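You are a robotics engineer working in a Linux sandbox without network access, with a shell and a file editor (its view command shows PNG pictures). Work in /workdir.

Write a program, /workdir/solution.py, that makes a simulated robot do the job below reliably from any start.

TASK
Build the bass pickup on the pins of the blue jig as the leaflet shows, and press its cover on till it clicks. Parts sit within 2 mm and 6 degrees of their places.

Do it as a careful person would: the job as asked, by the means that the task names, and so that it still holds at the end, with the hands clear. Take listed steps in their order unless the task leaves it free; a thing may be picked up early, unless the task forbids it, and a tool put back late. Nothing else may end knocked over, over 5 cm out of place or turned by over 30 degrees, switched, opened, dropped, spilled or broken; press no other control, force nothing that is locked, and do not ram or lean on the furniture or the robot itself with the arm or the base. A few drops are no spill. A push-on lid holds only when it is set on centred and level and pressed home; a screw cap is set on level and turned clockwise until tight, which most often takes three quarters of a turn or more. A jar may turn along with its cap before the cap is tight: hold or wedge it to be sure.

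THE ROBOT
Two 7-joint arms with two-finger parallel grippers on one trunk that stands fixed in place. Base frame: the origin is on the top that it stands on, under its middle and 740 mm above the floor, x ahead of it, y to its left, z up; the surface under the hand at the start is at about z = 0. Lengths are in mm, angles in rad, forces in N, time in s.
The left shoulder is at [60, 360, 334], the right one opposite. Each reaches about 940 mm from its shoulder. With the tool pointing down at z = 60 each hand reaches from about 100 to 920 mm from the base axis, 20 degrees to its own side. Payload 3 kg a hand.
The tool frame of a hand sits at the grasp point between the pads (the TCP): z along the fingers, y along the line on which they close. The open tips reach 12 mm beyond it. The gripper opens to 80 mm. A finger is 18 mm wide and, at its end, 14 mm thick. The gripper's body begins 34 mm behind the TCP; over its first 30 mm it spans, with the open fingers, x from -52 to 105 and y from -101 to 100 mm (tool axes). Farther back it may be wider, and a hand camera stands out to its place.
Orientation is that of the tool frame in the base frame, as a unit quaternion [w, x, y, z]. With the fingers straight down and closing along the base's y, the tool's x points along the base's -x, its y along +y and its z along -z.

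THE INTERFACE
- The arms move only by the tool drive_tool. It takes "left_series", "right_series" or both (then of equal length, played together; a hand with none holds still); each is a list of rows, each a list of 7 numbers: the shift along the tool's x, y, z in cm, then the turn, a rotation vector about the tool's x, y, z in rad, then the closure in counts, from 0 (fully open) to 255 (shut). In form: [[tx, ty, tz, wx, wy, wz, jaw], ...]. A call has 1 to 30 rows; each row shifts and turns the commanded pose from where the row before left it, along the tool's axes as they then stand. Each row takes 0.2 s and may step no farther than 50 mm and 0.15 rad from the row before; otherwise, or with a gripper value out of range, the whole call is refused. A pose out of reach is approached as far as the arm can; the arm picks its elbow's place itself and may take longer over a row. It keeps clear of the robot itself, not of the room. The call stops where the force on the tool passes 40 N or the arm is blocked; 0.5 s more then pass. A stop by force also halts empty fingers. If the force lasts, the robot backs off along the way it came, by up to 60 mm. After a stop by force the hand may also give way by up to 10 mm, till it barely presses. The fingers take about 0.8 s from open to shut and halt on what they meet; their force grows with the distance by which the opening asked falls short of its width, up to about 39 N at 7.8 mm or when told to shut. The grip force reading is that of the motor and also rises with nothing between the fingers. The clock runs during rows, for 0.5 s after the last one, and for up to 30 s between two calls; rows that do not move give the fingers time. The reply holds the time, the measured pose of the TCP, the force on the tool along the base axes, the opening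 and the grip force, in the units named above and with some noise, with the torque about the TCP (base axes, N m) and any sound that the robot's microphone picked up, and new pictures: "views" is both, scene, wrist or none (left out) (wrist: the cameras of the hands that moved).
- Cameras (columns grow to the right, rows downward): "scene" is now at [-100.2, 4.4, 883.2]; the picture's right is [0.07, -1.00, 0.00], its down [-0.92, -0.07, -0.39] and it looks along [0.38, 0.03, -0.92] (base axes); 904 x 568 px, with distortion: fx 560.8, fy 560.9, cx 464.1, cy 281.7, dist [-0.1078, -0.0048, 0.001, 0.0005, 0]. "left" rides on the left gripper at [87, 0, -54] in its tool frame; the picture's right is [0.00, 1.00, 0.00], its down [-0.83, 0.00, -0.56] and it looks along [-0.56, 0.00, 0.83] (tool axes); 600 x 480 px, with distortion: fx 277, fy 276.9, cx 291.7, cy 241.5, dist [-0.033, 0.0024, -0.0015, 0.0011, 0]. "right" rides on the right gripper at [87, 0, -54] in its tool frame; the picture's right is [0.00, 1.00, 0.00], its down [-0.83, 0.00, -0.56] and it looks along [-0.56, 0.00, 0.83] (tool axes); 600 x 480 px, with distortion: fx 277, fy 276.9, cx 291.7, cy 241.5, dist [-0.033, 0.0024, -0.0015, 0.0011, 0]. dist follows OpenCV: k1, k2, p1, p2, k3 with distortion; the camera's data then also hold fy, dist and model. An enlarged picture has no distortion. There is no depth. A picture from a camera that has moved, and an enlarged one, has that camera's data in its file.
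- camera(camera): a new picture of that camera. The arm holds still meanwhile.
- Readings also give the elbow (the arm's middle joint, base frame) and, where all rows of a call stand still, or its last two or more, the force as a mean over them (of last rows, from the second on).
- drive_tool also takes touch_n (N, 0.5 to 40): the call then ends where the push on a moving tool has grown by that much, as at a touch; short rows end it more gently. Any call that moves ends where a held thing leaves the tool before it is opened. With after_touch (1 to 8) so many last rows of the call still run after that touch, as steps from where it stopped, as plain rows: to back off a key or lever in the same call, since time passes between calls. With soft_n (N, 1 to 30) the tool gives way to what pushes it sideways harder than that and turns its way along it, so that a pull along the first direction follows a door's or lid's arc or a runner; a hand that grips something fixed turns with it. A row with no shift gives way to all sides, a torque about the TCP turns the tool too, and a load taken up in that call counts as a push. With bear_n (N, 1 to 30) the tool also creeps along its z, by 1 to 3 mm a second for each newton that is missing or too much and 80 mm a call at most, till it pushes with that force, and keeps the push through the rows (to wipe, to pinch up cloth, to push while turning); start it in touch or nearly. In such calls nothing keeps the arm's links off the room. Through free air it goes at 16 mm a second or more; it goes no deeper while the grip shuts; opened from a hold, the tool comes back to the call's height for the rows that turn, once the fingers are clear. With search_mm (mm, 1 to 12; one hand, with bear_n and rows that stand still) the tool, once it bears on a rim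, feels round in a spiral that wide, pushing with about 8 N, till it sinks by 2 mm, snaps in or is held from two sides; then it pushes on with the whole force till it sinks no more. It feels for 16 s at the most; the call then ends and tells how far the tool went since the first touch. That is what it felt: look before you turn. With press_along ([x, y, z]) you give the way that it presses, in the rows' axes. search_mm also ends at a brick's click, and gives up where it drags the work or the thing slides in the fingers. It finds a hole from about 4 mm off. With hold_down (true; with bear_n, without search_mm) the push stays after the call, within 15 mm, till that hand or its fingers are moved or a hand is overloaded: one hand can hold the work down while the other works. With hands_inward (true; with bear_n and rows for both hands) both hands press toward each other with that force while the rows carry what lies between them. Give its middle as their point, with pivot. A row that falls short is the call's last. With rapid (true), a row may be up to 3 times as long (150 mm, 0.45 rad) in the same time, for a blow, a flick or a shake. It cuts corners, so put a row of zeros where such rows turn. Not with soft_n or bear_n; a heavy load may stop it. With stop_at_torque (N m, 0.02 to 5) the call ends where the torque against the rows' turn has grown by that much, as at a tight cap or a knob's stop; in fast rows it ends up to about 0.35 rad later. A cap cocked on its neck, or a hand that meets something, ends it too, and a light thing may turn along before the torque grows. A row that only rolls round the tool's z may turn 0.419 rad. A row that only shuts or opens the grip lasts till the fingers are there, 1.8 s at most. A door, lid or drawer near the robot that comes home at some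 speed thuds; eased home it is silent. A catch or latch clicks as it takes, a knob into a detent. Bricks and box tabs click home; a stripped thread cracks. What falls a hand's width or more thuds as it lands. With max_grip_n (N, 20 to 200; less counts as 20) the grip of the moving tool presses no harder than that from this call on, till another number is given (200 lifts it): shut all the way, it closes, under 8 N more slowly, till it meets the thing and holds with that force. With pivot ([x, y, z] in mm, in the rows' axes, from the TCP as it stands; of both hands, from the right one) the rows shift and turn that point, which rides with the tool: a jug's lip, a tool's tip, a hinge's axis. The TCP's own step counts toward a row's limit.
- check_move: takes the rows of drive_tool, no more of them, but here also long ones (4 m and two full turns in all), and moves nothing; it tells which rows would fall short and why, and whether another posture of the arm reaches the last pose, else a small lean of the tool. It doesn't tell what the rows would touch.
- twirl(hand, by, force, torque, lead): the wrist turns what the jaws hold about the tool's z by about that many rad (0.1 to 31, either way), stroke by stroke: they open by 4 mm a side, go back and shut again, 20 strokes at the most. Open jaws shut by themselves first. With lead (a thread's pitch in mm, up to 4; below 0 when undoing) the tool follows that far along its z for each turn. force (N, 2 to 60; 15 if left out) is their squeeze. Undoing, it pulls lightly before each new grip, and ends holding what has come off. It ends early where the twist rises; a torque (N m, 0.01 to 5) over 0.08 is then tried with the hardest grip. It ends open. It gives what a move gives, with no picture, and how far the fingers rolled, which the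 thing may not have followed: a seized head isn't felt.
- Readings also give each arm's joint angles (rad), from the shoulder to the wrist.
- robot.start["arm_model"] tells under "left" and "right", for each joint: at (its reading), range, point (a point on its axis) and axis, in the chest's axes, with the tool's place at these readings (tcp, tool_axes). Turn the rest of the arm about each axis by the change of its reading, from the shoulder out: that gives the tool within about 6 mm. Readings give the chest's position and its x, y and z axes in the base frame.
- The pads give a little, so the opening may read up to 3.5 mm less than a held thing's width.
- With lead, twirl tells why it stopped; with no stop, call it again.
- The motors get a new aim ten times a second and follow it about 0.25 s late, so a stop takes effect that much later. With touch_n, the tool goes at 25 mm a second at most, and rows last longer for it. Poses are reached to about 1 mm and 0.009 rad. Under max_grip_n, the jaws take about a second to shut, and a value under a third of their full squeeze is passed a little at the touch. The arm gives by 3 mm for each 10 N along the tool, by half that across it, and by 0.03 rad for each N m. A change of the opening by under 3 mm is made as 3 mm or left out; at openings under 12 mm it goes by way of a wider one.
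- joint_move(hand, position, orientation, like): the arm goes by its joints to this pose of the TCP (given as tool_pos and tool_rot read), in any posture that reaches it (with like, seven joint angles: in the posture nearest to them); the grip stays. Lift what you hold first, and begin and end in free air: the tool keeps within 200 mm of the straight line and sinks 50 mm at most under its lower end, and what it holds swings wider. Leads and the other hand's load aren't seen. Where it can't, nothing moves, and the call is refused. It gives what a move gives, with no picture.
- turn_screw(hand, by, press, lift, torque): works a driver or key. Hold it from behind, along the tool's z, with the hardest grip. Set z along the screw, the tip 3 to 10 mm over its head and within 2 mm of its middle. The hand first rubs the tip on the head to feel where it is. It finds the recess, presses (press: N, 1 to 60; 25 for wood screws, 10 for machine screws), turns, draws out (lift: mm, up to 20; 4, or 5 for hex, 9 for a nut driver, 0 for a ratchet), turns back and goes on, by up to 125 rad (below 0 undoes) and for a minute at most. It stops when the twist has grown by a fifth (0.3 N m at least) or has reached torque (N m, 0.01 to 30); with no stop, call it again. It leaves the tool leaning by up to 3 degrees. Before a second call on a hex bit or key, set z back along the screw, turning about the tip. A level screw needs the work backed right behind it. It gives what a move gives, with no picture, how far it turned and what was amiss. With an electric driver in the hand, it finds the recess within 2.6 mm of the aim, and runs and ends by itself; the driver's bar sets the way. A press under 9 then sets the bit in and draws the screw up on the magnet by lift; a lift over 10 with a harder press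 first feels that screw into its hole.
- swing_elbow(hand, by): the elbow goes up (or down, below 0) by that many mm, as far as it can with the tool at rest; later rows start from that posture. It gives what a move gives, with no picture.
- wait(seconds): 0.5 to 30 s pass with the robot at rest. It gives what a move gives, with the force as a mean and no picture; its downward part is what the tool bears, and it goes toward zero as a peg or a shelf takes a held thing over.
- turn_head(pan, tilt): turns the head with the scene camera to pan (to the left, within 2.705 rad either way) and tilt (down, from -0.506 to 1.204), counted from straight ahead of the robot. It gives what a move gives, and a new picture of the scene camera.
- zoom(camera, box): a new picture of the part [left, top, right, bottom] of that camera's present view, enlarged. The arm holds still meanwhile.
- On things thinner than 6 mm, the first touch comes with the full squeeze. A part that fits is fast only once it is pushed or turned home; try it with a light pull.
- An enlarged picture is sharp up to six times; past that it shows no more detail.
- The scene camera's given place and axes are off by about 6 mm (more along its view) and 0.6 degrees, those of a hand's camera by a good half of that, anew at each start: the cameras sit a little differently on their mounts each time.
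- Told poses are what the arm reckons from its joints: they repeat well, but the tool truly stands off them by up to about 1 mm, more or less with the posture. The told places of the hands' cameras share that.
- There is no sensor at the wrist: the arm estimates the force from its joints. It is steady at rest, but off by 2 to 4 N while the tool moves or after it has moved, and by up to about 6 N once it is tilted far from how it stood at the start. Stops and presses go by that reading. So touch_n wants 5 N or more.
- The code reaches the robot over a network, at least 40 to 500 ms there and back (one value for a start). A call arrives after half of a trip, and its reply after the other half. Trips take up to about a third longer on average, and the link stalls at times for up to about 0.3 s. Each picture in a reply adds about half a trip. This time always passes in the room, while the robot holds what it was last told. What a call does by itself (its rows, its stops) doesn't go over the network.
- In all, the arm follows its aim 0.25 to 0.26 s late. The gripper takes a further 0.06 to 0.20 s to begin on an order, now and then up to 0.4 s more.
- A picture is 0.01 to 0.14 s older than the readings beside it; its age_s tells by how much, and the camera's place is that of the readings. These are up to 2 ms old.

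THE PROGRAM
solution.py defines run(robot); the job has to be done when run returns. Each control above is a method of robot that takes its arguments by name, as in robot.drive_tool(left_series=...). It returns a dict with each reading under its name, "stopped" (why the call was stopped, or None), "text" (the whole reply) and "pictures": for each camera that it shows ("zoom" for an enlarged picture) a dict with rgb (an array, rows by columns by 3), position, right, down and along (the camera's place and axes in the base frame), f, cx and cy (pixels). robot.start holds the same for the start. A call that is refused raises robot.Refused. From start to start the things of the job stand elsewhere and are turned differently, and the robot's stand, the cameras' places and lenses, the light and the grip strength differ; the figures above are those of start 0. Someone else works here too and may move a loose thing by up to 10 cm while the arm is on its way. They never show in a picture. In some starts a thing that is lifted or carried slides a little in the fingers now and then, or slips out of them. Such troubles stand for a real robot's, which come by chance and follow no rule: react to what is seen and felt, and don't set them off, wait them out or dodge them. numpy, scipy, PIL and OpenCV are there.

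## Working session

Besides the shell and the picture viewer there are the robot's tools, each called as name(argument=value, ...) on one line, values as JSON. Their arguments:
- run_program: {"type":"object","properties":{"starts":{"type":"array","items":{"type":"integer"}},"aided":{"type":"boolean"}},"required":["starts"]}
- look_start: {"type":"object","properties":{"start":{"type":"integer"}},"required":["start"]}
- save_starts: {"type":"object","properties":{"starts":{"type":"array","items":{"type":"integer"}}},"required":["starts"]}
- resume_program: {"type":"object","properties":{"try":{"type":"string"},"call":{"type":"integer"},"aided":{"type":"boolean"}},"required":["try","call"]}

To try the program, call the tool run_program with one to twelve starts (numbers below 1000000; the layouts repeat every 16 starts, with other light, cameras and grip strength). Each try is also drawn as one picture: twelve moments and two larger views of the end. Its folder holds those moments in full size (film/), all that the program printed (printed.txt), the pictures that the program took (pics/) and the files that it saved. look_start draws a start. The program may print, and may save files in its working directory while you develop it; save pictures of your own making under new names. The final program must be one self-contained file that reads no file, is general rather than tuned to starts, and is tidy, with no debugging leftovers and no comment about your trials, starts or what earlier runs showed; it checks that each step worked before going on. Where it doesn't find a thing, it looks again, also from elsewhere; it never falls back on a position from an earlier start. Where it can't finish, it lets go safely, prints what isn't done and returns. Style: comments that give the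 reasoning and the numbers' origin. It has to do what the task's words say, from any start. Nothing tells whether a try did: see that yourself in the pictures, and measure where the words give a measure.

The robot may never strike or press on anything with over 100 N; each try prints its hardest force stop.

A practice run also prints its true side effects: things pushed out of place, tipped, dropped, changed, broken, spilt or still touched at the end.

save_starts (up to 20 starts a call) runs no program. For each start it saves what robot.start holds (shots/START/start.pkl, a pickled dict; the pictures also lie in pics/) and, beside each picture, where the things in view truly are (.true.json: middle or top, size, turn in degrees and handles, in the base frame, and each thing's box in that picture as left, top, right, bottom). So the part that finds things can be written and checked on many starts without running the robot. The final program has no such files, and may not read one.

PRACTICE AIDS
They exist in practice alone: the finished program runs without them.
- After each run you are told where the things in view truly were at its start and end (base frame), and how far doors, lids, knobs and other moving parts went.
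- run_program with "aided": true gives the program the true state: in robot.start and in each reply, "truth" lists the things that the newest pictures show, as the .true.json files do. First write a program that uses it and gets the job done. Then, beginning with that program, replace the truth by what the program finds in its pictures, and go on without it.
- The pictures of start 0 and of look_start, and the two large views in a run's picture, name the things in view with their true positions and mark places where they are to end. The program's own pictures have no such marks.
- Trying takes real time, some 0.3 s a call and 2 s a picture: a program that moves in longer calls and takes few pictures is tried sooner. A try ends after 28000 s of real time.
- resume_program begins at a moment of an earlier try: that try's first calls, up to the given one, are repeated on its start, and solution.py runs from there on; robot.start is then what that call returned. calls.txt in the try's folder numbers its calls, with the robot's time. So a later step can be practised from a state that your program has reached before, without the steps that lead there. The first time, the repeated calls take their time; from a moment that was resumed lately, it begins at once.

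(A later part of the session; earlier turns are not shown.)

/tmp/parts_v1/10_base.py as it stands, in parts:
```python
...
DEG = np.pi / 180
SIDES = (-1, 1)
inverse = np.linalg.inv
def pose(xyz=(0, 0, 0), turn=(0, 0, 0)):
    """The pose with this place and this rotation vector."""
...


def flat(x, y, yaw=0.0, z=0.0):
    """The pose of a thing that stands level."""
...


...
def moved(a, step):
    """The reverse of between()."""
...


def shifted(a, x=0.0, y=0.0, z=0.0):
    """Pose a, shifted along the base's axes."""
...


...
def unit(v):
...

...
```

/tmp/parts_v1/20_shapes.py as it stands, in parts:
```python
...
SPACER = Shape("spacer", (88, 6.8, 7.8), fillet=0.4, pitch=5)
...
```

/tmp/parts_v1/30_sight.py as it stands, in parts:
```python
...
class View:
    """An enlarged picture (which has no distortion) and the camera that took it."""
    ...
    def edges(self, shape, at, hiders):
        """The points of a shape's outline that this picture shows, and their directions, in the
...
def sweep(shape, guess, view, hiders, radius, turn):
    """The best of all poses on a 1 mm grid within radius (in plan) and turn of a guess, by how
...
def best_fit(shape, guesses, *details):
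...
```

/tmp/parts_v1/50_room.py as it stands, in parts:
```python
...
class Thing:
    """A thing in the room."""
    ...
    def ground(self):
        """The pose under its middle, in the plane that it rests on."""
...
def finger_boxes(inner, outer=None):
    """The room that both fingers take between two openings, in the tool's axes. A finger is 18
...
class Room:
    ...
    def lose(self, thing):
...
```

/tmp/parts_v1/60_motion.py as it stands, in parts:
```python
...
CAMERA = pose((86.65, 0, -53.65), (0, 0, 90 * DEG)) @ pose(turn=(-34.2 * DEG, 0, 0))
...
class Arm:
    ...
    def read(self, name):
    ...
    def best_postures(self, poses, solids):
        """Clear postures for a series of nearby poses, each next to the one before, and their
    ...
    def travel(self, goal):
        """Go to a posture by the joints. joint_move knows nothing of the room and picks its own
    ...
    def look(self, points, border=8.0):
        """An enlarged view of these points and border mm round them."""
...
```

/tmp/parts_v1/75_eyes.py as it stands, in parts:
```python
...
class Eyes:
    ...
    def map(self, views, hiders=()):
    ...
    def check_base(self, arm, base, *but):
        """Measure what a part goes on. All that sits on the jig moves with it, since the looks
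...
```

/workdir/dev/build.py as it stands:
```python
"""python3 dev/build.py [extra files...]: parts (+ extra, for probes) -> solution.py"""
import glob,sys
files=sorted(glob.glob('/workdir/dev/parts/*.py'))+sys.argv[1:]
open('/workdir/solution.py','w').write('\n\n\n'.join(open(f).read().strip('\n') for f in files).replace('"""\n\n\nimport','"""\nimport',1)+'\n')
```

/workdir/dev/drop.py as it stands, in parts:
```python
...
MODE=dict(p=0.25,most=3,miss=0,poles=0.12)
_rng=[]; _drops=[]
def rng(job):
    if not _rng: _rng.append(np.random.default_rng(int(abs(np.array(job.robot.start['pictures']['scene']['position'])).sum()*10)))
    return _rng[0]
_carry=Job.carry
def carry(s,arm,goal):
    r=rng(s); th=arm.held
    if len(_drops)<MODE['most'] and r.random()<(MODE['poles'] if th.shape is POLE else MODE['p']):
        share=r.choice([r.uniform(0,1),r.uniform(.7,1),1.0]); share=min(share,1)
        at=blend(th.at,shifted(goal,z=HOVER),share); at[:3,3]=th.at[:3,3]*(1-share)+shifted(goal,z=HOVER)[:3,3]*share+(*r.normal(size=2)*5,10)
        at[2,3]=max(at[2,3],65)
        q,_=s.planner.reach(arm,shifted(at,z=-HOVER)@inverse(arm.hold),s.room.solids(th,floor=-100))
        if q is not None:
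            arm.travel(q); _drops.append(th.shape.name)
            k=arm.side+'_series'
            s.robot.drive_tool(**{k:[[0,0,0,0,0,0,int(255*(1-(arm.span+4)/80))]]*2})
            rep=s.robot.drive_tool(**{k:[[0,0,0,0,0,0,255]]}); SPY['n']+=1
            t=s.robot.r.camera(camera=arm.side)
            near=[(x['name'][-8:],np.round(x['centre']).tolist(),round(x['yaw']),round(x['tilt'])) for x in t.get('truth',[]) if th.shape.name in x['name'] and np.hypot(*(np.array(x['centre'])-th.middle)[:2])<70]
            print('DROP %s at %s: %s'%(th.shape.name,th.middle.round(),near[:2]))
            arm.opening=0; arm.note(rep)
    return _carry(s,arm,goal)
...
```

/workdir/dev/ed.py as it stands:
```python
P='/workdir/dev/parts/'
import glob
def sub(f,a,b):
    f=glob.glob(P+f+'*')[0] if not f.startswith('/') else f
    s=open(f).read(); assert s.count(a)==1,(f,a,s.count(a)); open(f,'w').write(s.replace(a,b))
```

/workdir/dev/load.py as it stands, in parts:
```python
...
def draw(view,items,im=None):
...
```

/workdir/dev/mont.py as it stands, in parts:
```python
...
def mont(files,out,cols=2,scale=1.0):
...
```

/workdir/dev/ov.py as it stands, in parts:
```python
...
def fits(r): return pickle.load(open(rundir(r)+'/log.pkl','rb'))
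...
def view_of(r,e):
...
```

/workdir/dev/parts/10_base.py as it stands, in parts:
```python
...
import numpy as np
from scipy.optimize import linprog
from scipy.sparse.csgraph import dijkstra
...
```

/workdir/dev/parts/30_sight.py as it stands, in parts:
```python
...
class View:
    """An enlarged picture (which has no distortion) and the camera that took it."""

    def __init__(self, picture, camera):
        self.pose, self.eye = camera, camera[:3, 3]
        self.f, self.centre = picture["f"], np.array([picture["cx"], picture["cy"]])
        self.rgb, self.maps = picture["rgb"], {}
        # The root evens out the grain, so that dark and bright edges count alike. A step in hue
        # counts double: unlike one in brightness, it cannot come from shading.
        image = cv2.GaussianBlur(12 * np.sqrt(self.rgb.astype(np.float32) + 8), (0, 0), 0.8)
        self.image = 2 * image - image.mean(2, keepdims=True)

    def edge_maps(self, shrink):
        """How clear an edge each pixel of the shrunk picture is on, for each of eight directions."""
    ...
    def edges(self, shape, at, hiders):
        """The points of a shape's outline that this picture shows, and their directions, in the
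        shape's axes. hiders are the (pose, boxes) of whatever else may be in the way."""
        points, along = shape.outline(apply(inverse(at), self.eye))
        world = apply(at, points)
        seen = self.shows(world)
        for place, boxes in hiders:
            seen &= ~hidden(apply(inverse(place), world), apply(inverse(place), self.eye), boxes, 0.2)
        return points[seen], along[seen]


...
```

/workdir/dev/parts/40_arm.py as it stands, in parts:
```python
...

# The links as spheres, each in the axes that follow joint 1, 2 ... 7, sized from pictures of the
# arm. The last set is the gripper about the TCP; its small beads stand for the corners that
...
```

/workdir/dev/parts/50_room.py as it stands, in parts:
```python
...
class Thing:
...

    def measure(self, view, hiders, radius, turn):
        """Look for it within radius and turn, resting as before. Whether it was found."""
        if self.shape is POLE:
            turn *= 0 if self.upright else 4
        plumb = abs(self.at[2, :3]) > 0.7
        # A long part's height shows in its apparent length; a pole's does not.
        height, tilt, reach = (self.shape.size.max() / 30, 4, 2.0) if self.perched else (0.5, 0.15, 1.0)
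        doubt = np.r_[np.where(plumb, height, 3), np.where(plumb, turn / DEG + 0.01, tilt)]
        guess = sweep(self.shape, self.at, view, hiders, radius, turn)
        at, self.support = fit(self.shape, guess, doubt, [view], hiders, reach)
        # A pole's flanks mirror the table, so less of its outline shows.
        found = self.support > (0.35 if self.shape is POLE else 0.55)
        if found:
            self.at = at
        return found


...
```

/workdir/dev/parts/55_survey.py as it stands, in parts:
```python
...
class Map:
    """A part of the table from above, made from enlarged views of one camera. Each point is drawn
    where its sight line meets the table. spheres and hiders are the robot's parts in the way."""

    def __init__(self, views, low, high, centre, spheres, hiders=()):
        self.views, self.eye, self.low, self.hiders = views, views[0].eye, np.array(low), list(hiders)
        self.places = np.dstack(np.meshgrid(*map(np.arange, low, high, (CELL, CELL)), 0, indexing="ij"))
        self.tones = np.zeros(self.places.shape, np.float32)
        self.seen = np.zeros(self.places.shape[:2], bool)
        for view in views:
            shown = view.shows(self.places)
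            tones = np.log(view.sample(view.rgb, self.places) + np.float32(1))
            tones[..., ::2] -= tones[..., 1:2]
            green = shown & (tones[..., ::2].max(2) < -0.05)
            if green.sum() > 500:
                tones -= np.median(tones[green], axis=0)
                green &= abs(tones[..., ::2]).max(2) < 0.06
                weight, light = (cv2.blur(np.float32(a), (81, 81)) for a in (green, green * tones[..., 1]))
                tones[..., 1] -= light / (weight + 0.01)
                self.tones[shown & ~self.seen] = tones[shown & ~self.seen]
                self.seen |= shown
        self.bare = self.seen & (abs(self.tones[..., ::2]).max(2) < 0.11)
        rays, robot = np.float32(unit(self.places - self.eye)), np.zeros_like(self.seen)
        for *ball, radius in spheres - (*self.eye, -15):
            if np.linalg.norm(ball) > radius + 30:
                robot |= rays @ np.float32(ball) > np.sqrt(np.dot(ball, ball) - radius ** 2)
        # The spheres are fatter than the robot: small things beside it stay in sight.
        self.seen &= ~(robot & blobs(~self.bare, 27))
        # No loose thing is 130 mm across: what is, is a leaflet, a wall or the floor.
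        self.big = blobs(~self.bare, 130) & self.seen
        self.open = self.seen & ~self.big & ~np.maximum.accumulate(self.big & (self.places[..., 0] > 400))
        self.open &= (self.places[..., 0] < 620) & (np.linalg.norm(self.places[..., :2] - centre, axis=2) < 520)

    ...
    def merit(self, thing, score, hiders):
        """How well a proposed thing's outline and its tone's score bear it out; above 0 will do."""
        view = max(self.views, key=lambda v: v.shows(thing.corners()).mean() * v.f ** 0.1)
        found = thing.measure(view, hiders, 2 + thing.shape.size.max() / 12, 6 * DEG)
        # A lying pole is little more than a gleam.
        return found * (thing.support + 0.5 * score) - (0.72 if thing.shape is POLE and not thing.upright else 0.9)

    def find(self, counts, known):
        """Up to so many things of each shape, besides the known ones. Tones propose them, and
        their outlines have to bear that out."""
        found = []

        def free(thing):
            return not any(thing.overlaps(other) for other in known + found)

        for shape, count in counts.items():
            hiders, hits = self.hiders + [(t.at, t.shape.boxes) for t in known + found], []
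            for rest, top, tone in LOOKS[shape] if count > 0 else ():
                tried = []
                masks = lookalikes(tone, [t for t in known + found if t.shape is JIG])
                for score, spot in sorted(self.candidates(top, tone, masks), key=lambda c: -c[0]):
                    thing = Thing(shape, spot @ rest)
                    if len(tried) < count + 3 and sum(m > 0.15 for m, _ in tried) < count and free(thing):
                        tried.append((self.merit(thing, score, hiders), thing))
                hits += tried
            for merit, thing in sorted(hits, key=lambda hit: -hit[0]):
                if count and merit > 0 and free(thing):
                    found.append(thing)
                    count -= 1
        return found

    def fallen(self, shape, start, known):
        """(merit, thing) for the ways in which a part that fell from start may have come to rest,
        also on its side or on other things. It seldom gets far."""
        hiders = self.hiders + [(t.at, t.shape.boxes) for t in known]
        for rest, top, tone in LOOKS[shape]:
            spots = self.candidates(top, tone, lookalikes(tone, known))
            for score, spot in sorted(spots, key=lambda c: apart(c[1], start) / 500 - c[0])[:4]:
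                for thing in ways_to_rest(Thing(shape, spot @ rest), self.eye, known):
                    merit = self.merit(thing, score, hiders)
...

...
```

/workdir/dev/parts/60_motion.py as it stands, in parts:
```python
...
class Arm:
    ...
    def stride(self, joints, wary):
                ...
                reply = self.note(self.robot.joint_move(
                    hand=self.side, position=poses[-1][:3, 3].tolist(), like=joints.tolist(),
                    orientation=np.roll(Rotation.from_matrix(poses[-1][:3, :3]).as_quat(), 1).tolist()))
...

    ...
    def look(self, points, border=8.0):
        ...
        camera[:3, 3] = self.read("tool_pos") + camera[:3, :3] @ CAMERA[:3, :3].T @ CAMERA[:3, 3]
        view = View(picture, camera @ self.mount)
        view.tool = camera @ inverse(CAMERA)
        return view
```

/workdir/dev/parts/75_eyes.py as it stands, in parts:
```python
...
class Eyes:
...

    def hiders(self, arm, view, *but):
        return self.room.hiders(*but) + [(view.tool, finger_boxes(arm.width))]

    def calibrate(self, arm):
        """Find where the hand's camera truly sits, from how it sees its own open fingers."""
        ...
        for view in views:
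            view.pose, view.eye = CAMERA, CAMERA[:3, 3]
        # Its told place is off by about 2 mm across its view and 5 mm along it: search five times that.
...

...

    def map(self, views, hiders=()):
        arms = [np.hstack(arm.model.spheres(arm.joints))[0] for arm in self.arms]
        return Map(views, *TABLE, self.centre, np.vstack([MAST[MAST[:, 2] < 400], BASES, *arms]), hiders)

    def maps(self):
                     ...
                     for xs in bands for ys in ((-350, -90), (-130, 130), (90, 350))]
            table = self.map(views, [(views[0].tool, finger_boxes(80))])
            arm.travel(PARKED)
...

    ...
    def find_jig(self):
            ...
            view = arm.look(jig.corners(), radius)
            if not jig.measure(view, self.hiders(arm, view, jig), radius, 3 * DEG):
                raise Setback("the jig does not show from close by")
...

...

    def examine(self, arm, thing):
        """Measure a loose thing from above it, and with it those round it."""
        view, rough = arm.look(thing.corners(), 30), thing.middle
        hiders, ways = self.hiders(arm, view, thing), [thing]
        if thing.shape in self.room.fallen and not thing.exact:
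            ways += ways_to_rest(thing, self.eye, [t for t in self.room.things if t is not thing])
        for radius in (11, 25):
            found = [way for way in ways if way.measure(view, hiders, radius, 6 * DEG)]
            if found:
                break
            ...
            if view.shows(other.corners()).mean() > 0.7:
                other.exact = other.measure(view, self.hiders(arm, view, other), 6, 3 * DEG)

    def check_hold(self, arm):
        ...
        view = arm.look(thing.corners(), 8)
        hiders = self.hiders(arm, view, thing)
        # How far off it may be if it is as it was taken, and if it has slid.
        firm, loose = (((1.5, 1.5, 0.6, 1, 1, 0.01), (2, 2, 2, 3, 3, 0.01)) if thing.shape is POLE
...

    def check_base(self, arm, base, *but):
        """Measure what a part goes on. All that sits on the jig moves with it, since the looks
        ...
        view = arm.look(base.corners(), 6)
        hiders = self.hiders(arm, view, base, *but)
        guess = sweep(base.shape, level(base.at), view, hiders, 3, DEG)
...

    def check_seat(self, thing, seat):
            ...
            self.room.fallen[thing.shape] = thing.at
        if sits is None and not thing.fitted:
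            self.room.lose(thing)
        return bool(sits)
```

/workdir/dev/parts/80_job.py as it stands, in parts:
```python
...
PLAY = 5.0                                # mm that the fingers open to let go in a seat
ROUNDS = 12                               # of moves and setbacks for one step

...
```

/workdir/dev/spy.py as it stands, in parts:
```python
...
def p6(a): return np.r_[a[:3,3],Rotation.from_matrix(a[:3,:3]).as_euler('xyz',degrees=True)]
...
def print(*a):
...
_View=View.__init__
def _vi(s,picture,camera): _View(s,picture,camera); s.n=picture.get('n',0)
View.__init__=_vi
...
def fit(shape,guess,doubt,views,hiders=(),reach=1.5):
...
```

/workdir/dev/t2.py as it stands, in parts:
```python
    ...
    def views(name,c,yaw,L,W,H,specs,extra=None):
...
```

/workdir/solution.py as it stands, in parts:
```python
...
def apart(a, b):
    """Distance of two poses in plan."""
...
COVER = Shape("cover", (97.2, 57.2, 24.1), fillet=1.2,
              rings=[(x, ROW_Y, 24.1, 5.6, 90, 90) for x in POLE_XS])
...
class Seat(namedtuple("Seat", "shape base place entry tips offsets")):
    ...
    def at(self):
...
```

```bash
cd /workdir && cat > /tmp/e1.py <<'EOF'
exec(open('/workdir/dev/ed.py').read())
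sub('00','from scipy.optimize import linprog','from scipy.optimize import least_squares, linprog')
sub('30','''    """An enlarged picture (which has no distortion) and the camera that took it."""

    def __init__(self, picture, camera):
        self.pose, self.eye = camera, camera[:3, 3]
''','''    """An enlarged picture (which has no distortion) and the camera that took it. fingers are the
    (pose, boxes) of what rides in front of that camera."""

    def __init__(self, picture, camera, fingers=()):
        self.pose, self.eye, self.fingers = camera, camera[:3, 3], fingers
''')
sub('30','for place, boxes in hiders:','for place, boxes in (*hiders, *self.fingers):')
sub('50','''    def measure(self, view, hiders, radius, turn):
''','''    def crossed(self, poses, views):
        """The pose at which it looks in each view as it does at that view's own pose."""
        rays = [unit(self.corners(at) - view.eye) for at, view in zip(poses, views)]

        def misses(step):
            corners = self.corners(moved(poses[0], step))
            return np.ravel([np.cross(ray, corners - view.eye) for ray, view in zip(rays, views)])

        return moved(poses[0], least_squares(misses, np.zeros(6)).x)

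    def measure(self, views, hiders, radius, turn):
''')
sub('50','''        guess = sweep(self.shape, self.at, view, hiders, radius, turn)
        at, self.support = fit(self.shape, guess, doubt, [view], hiders, reach)
''','''        guess = sweep(self.shape, self.at, views[0], hiders, radius, turn)
        # The second round starts at about the right height, where both ends of the outline match.
        for _ in range(2 if self.perched and len(views) > 1 else 0):
            guess = self.crossed([sweep(self.shape, guess, view, hiders, radius, turn) for view in views], views)
        at, self.support = fit(self.shape, guess, doubt, views, hiders, reach)
''')
sub('55','spheres and hiders are the robot','spheres are the robot')
sub('55','centre, spheres, hiders=()):','centre, spheres):')
sub('55','self.views, self.eye, self.low, self.hiders = views, views[0].eye, np.array(low), list(hiders)','self.views, self.eye, self.low = views, views[0].eye, np.array(low)')
sub('55','thing.measure(view, hiders','thing.measure([view], hiders')
sub('55','hiders, hits = self.hiders + [(t','hiders, hits = [(t')
sub('55','hiders = self.hiders + [(t','hiders = [(t')
sub('60','''        view = View(picture, camera @ self.mount)
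        view.tool = camera @ inverse(CAMERA)
''','''        tool = camera @ inverse(CAMERA)
        view = View(picture, camera @ self.mount, [(tool, finger_boxes(self.width))])
        view.tool = tool
''')
sub('75','''    def hiders(self, arm, view, *but):
        return self.room.hiders(*but) + [(view.tool, finger_boxes(arm.width))]

''','')
sub('75','view.pose, view.eye = CAMERA, CAMERA[:3, 3]','view.pose, view.eye, view.fingers = CAMERA, CAMERA[:3, 3], ()')
sub('75','def map(self, views, hiders=()):','def map(self, views):')
sub('75','BASES, *arms]), hiders)','BASES, *arms]))')
sub('75','self.map(views, [(views[0].tool, finger_boxes(80))])','self.map(views)')
sub('75','jig.measure(view, self.hiders(arm, view, jig), radius','jig.measure([view], [], radius')
sub('75','''        view, rough = arm.look(thing.corners(), 30), thing.middle
        hiders, ways = self.hiders(arm, view, thing), [thing]
''','''        views, rough, ways = [arm.look(thing.corners(), 30)], thing.middle, [thing]
''')
sub('75','''        for radius in (11, 25):
            found = [way for way in ways if way.measure(view, hiders, radius, 6 * DEG)]
''','''        if any(way.perched for way in ways):
            views += self.look_aside(arm, thing)
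        for radius in (11, 25):
            found = [way for way in ways if way.measure(views, self.room.hiders(thing), radius, 6 * DEG)]
''')
sub('75','''    def examine(self, arm, thing):
''','''    def look_aside(self, arm, thing):
        """A further view, if the hand gets to a place for it. One alone does not tell how high a
        part lies on others; from 45 mm aside, the sight lines to it cross at about 20 degrees."""
        solids = self.room.solids()
        ways = [arm.best_postures([shifted(arm.tool @ pose((0, 45 * side, 0)), z=15)], solids) for side in SIDES]
        if not any(ways):
            return []
        arm.travel(min(filter(None, ways), key=lambda way: way[1])[0][0])
        return [arm.look(thing.corners(), 30)]

    def examine(self, arm, thing):
''')
sub('75','other.measure(view, self.hiders(arm, view, other), 6','other.measure([view], self.room.hiders(other), 6')
sub('75','''        hiders = self.hiders(arm, view, thing)
        # How far''','''        hiders = self.room.hiders(thing)
        # How far''')
sub('75','''    def check_base(self, arm, base, *but):''','''    def check_base(self, arm, base):''')
sub('75','hiders = self.hiders(arm, view, base, *but)','hiders = self.room.hiders(base)')
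sub('75','''            hiders = self.hiders(arm, view, thing)
''','''            hiders = self.room.hiders(thing)
''')
sub('75','''        if sits is None and not thing.fitted:
            self.room.lose(thing)
''','''        if sits is None and not thing.fitted:
            self.room.lose(thing)
        elif not sits and support < 0.8:
            # So weak a match may be with the baseplate's own long edges.
            self.planner.ghosts.append(thing)
''')
sub('80','ROUNDS = 12 ','ROUNDS = 20 ')
sub('/workdir/dev/spy.py','def _vi(s,picture,camera): _View(s,picture,camera);','def _vi(s,picture,camera,*a): _View(s,picture,camera,*a);')
EOF
python3 /tmp/e1.py && cat > /tmp/t1.py <<'EOF'
import sys; sys.argv=['x']
src=open('/workdir/dev/ov.py').read().split("if __name__")[0]; exec(src)
r='043_start5'; L=fits(r)
E={n:[e for e in L if e['n']==n][0] for n in (71,75,88,140,191,243) if any(e['n']==n for e in L)}
print(sorted({e['n'] for e in L}))
V={n:view_of(r,e) for n,e in E.items()}
g=E[140]['guess']; hid=[h for h in E[140]['hiders'][:-1]]
for pair in ((140,88),(140,75),(88,71)):
  for dz in (-8,0,8):
    t=Thing(SPACER,shifted(flat(342,-5,-98*DEG,25),z=dz)); t.perched=True
    t0=time.time(); ok=t.measure([V[n] for n in pair],hid,11,6*DEG)
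    print(pair,dz,ok,'%.2f'%t.support,t.middle,p6(t.at)[3:],'%.1fs'%(time.time()-t0))
EOF
OMP_NUM_THREADS=1 python3 /tmp/t1.py
```

```text
Traceback (most recent call last):
  File "/tmp/e1.py", line 2, in <module>
    sub('00','from scipy.optimize import linprog','from scipy.optimize import least_squares, linprog')
    ~~~^^^^^^^^^^^^^^^^^^^^^^^^^^^^^^^^^^^^^^^^^^^^^^^^^^^^^^^^^^^^^^^^^^^^^^^^^^^^^^^^^^^^^^^^^^^^^^^
  File "<string>", line 5, in sub
AssertionError: ('/workdir/dev/parts/00_head.py', 'from scipy.optimize import linprog', 0)
python3.13: can't open file '/tmp/t1.py': [Errno 2] No such file or directory
```

```bash
cd /workdir && sed -i "s/^sub('00',/sub('10',/" /tmp/e1.py && python3 /tmp/e1.py; cat > /tmp/t1.py <<'EOF'
import sys; sys.argv=['x']
src=open('/workdir/dev/ov.py').read().split("if __name__")[0]; exec(src)
r='043_start5'; L=fits(r)
E={n:[e for e in L if e['n']==n][0] for n in (71,75,88,140,191,243) if any(e['n']==n for e in L)}
print(sorted({e['n'] for e in L}))
V={n:view_of(r,e) for n,e in E.items()}
g=E[140]['guess']; hid=[h for h in E[140]['hiders'][:-1]]
for pair in ((140,88),(140,75),(88,71)):
  for dz in (-8,0,8):
    t=Thing(SPACER,shifted(flat(342,-5,-98*DEG,25),z=dz)); t.perched=True
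    t0=time.time(); ok=t.measure([V[n] for n in pair],hid,11,6*DEG)
    print(pair,dz,ok,'%.2f'%t.support,t.middle,p6(t.at)[3:],'%.1fs'%(time.time()-t0))
EOF
OMP_NUM_THREADS=1 python3 /tmp/t1.py
```

```text
[4, 9, 19, 20, 32, 33, 41, 42, 50, 51, 54, 55, 70, 71, 74, 75, 88, 89, 140, 191, 192, 243, 295, 296, 347, 348, 399, 407, 408, 459, 467, 468, 475, 526, 534, 535, 586, 594, 595, 646, 654, 655, 662]
(140, 88) -8 False 0.35 [342.   -5.   20.9] [  0.   0. -98.] 0.5s
(140, 88) 0 False 0.33 [342.   -5.   28.9] [  0.   0. -98.] 0.4s
(140, 88) 8 False 0.48 [342.   -5.   36.9] [  0.   0. -98.] 0.3s
(140, 75) -8 False 0.47 [342.   -5.   20.9] [  0.   0. -98.] 0.3s
(140, 75) 0 False 0.00 [342.   -5.   28.9] [  0.   0. -98.] 0.3s
(140, 75) 8 False 0.38 [342.   -5.   36.9] [  0.   0. -98.] 0.3s
(88, 71) -8 False 0.37 [342.   -5.   20.9] [  0.   0. -98.] 0.3s
(88, 71) 0 True 0.83 [343.18  -5.    31.51] [ -7.62   7.6  -97.88] 0.3s
(88, 71) 8 True 0.55 [343.49  -9.41  38.83] [  2.35   7.94 -98.38] 0.3s
```

```bash
cd /workdir && cat >> /tmp/t1.py <<'EOF'
print()
truth=shifted(pose((343.18,-5,31.51))@pose(turn=Rotation.from_euler('xyz',[0,7.6,-97.88],degrees=True).as_rotvec())@pose((0,0,-3.9)))
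ims=[]
for n in (140,88,75,71):
    g=sweep(SPACER,flat(342,-5,-98*DEG,25),V[n],hid,11,6*DEG)
    print(n,V[n].eye,p6(g))
    im=draw(V[n],[(SPACER,truth,hid,(0,0,255)),(SPACER,g,hid,(255,0,0))]); cv2.imwrite('/tmp/o%d.png'%n,im)
os.system('python3 dev/mont.py pics/m.png 2 0.8 /tmp/o140.png /tmp/o88.png /tmp/o75.png /tmp/o71.png')
EOF
OMP_NUM_THREADS=1 python3 /tmp/t1.py | tail -4
```

```text
140 [355.31  79.95 142.47] [342. -14.  25.   0.   0. -98.]
88 [398.27 -91.25 145.38] [342.   -6.   25.    0.    0.  -93.5]
75 [422.26 -65.97 143.32] [341.  -5.  25.   0.   0. -92.]
71 [440.77  -8.28 143.83] [342.  -3.  25.   0.   0. -92.]
```

View /workdir/pics/m.png

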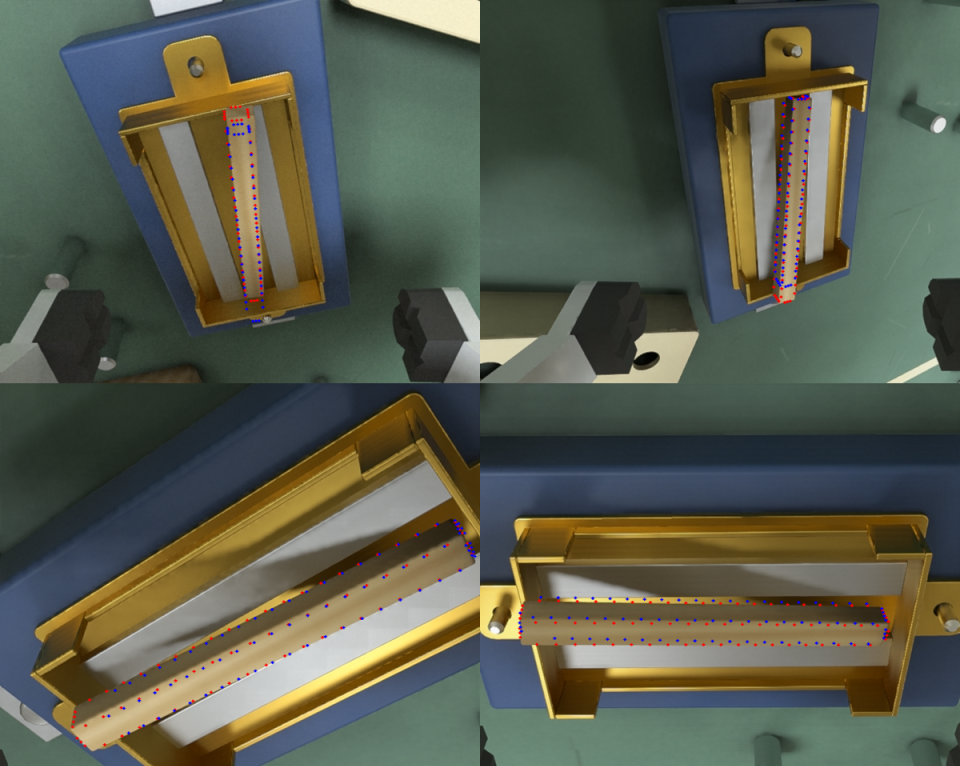

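```bash
cd /workdir && cat > /tmp/e2.py <<'EOF'
exec(open('/workdir/dev/ed.py').read())
sub('50','''        guess = sweep(self.shape, self.at, views[0], hiders, radius, turn)
''','''        guesses = [sweep(self.shape, self.at, views[0], hiders, radius, turn)]
''')
sub('50','''            guess = self.crossed([sweep(self.shape, guess, view, hiders, radius, turn) for view in views], views)
        at, self.support = fit(self.shape, guess, doubt, views, hiders, reach)
''','''            poses = [sweep(self.shape, guesses[-1], view, hiders, radius, turn) for view in views]
            guesses.append(self.crossed(poses, views))
        at, self.support = best_fit(self.shape, guesses, doubt, views, hiders, reach)
''')
sub('75','''part lies on others; from 45 mm aside, the sight lines to it cross at about 20 degrees."""
        solids = self.room.solids()
        ways = [arm.best_postures([shifted(arm.tool @ pose((0, 45 * side, 0)), z=15)], solids) for side in SIDES]
''','''part lies on others; 45 mm across it, the sight lines to its long edges cross at 20 degrees."""
        solids, across = self.room.solids(), thing.ground[:2, 1]
        ways = [arm.best_postures([shifted(arm.tool, *45 * side * across, 15)], solids) for side in SIDES]
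''')
import pickle,glob,numpy as np
for s in (51,5,82):
    d=pickle.load(open(glob.glob('/workdir/runs/043_start%d/survey*.pkl'%s)[0],'rb'))
    print(s,int(abs(np.array(d['start']['pictures']['scene']['position'])).sum()*10))
EOF
python3 /tmp/e2.py; OMP_NUM_THREADS=1 python3 /tmp/t1.py | sed -n 2,10p
```

```text
51 9862
5 9978
82 9988
(140, 88) -8 True 0.58 [347.76  -4.68  19.49] [  0.37  -2.12 -93.23] 0.7s
(140, 88) 0 False 0.51 [342.   -5.   28.9] [  0.   0. -98.] 0.5s
(140, 88) 8 True 0.59 [343.7   -5.84  32.66] [ -8.17   6.82 -98.04] 0.4s
(140, 75) -8 False 0.47 [342.   -5.   20.9] [  0.   0. -98.] 0.5s
(140, 75) 0 False 0.47 [342.   -5.   28.9] [  0.   0. -98.] 0.4s
(140, 75) 8 True 0.66 [343.58  -5.05  31.87] [ -7.1    7.29 -97.92] 0.5s
(88, 71) -8 False 0.51 [342.   -5.   20.9] [  0.   0. -98.] 0.4s
(88, 71) 0 True 0.83 [343.18  -5.    31.51] [ -7.62   7.6  -97.88] 0.5s
(88, 71) 8 True 0.78 [343.86  -5.53  32.44] [ -6.76   7.51 -97.99] 0.5s
```

```bash
cd /workdir && python3 - <<'EOF'
exec(open('/workdir/dev/ed.py').read())
f='/workdir/dev/drop.py'
sub(f,'''    if not _rng: _rng.append(np.random.default_rng(int(abs(np.array(job.robot.start['pictures']['scene']['position'])).sum()*10)))
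''','''    if not _rng:
        seed=int(abs(np.array(job.robot.start['pictures']['scene']['position'])).sum()*10); _rng.append(np.random.default_rng(seed))
        if seed not in (9862,9978,9988): MODE.update(p=0.55,most=5,poles=0.15,near=1)
''')
sub(f,'''share=min(share,1)
''','''share=min(share,1)
        if MODE.get('near'): share=min(r.uniform(0,100)/max(apart(th.at,goal),1),1)
''')
sub(f,"at[2,3]=max(at[2,3],65)","at[2,3]=max(at[2,3],45 if MODE.get('near') else 65)")
sub(f,"    if len(_drops)<MODE['most'] and r.random()<","    if (len(_drops)<MODE['most'] or MODE.get('near') and th.shape is COVER and 'cover' not in _drops) and not (MODE.get('near') and _drops and _drops[-1]==th.shape.name) and r.random()<")
EOF
python3 dev/build.py dev/spy.py dev/drop.py && python3 -c "
import ast;ast.parse(open('/workdir/solution.py').read())"
```

```text
(no output)
```

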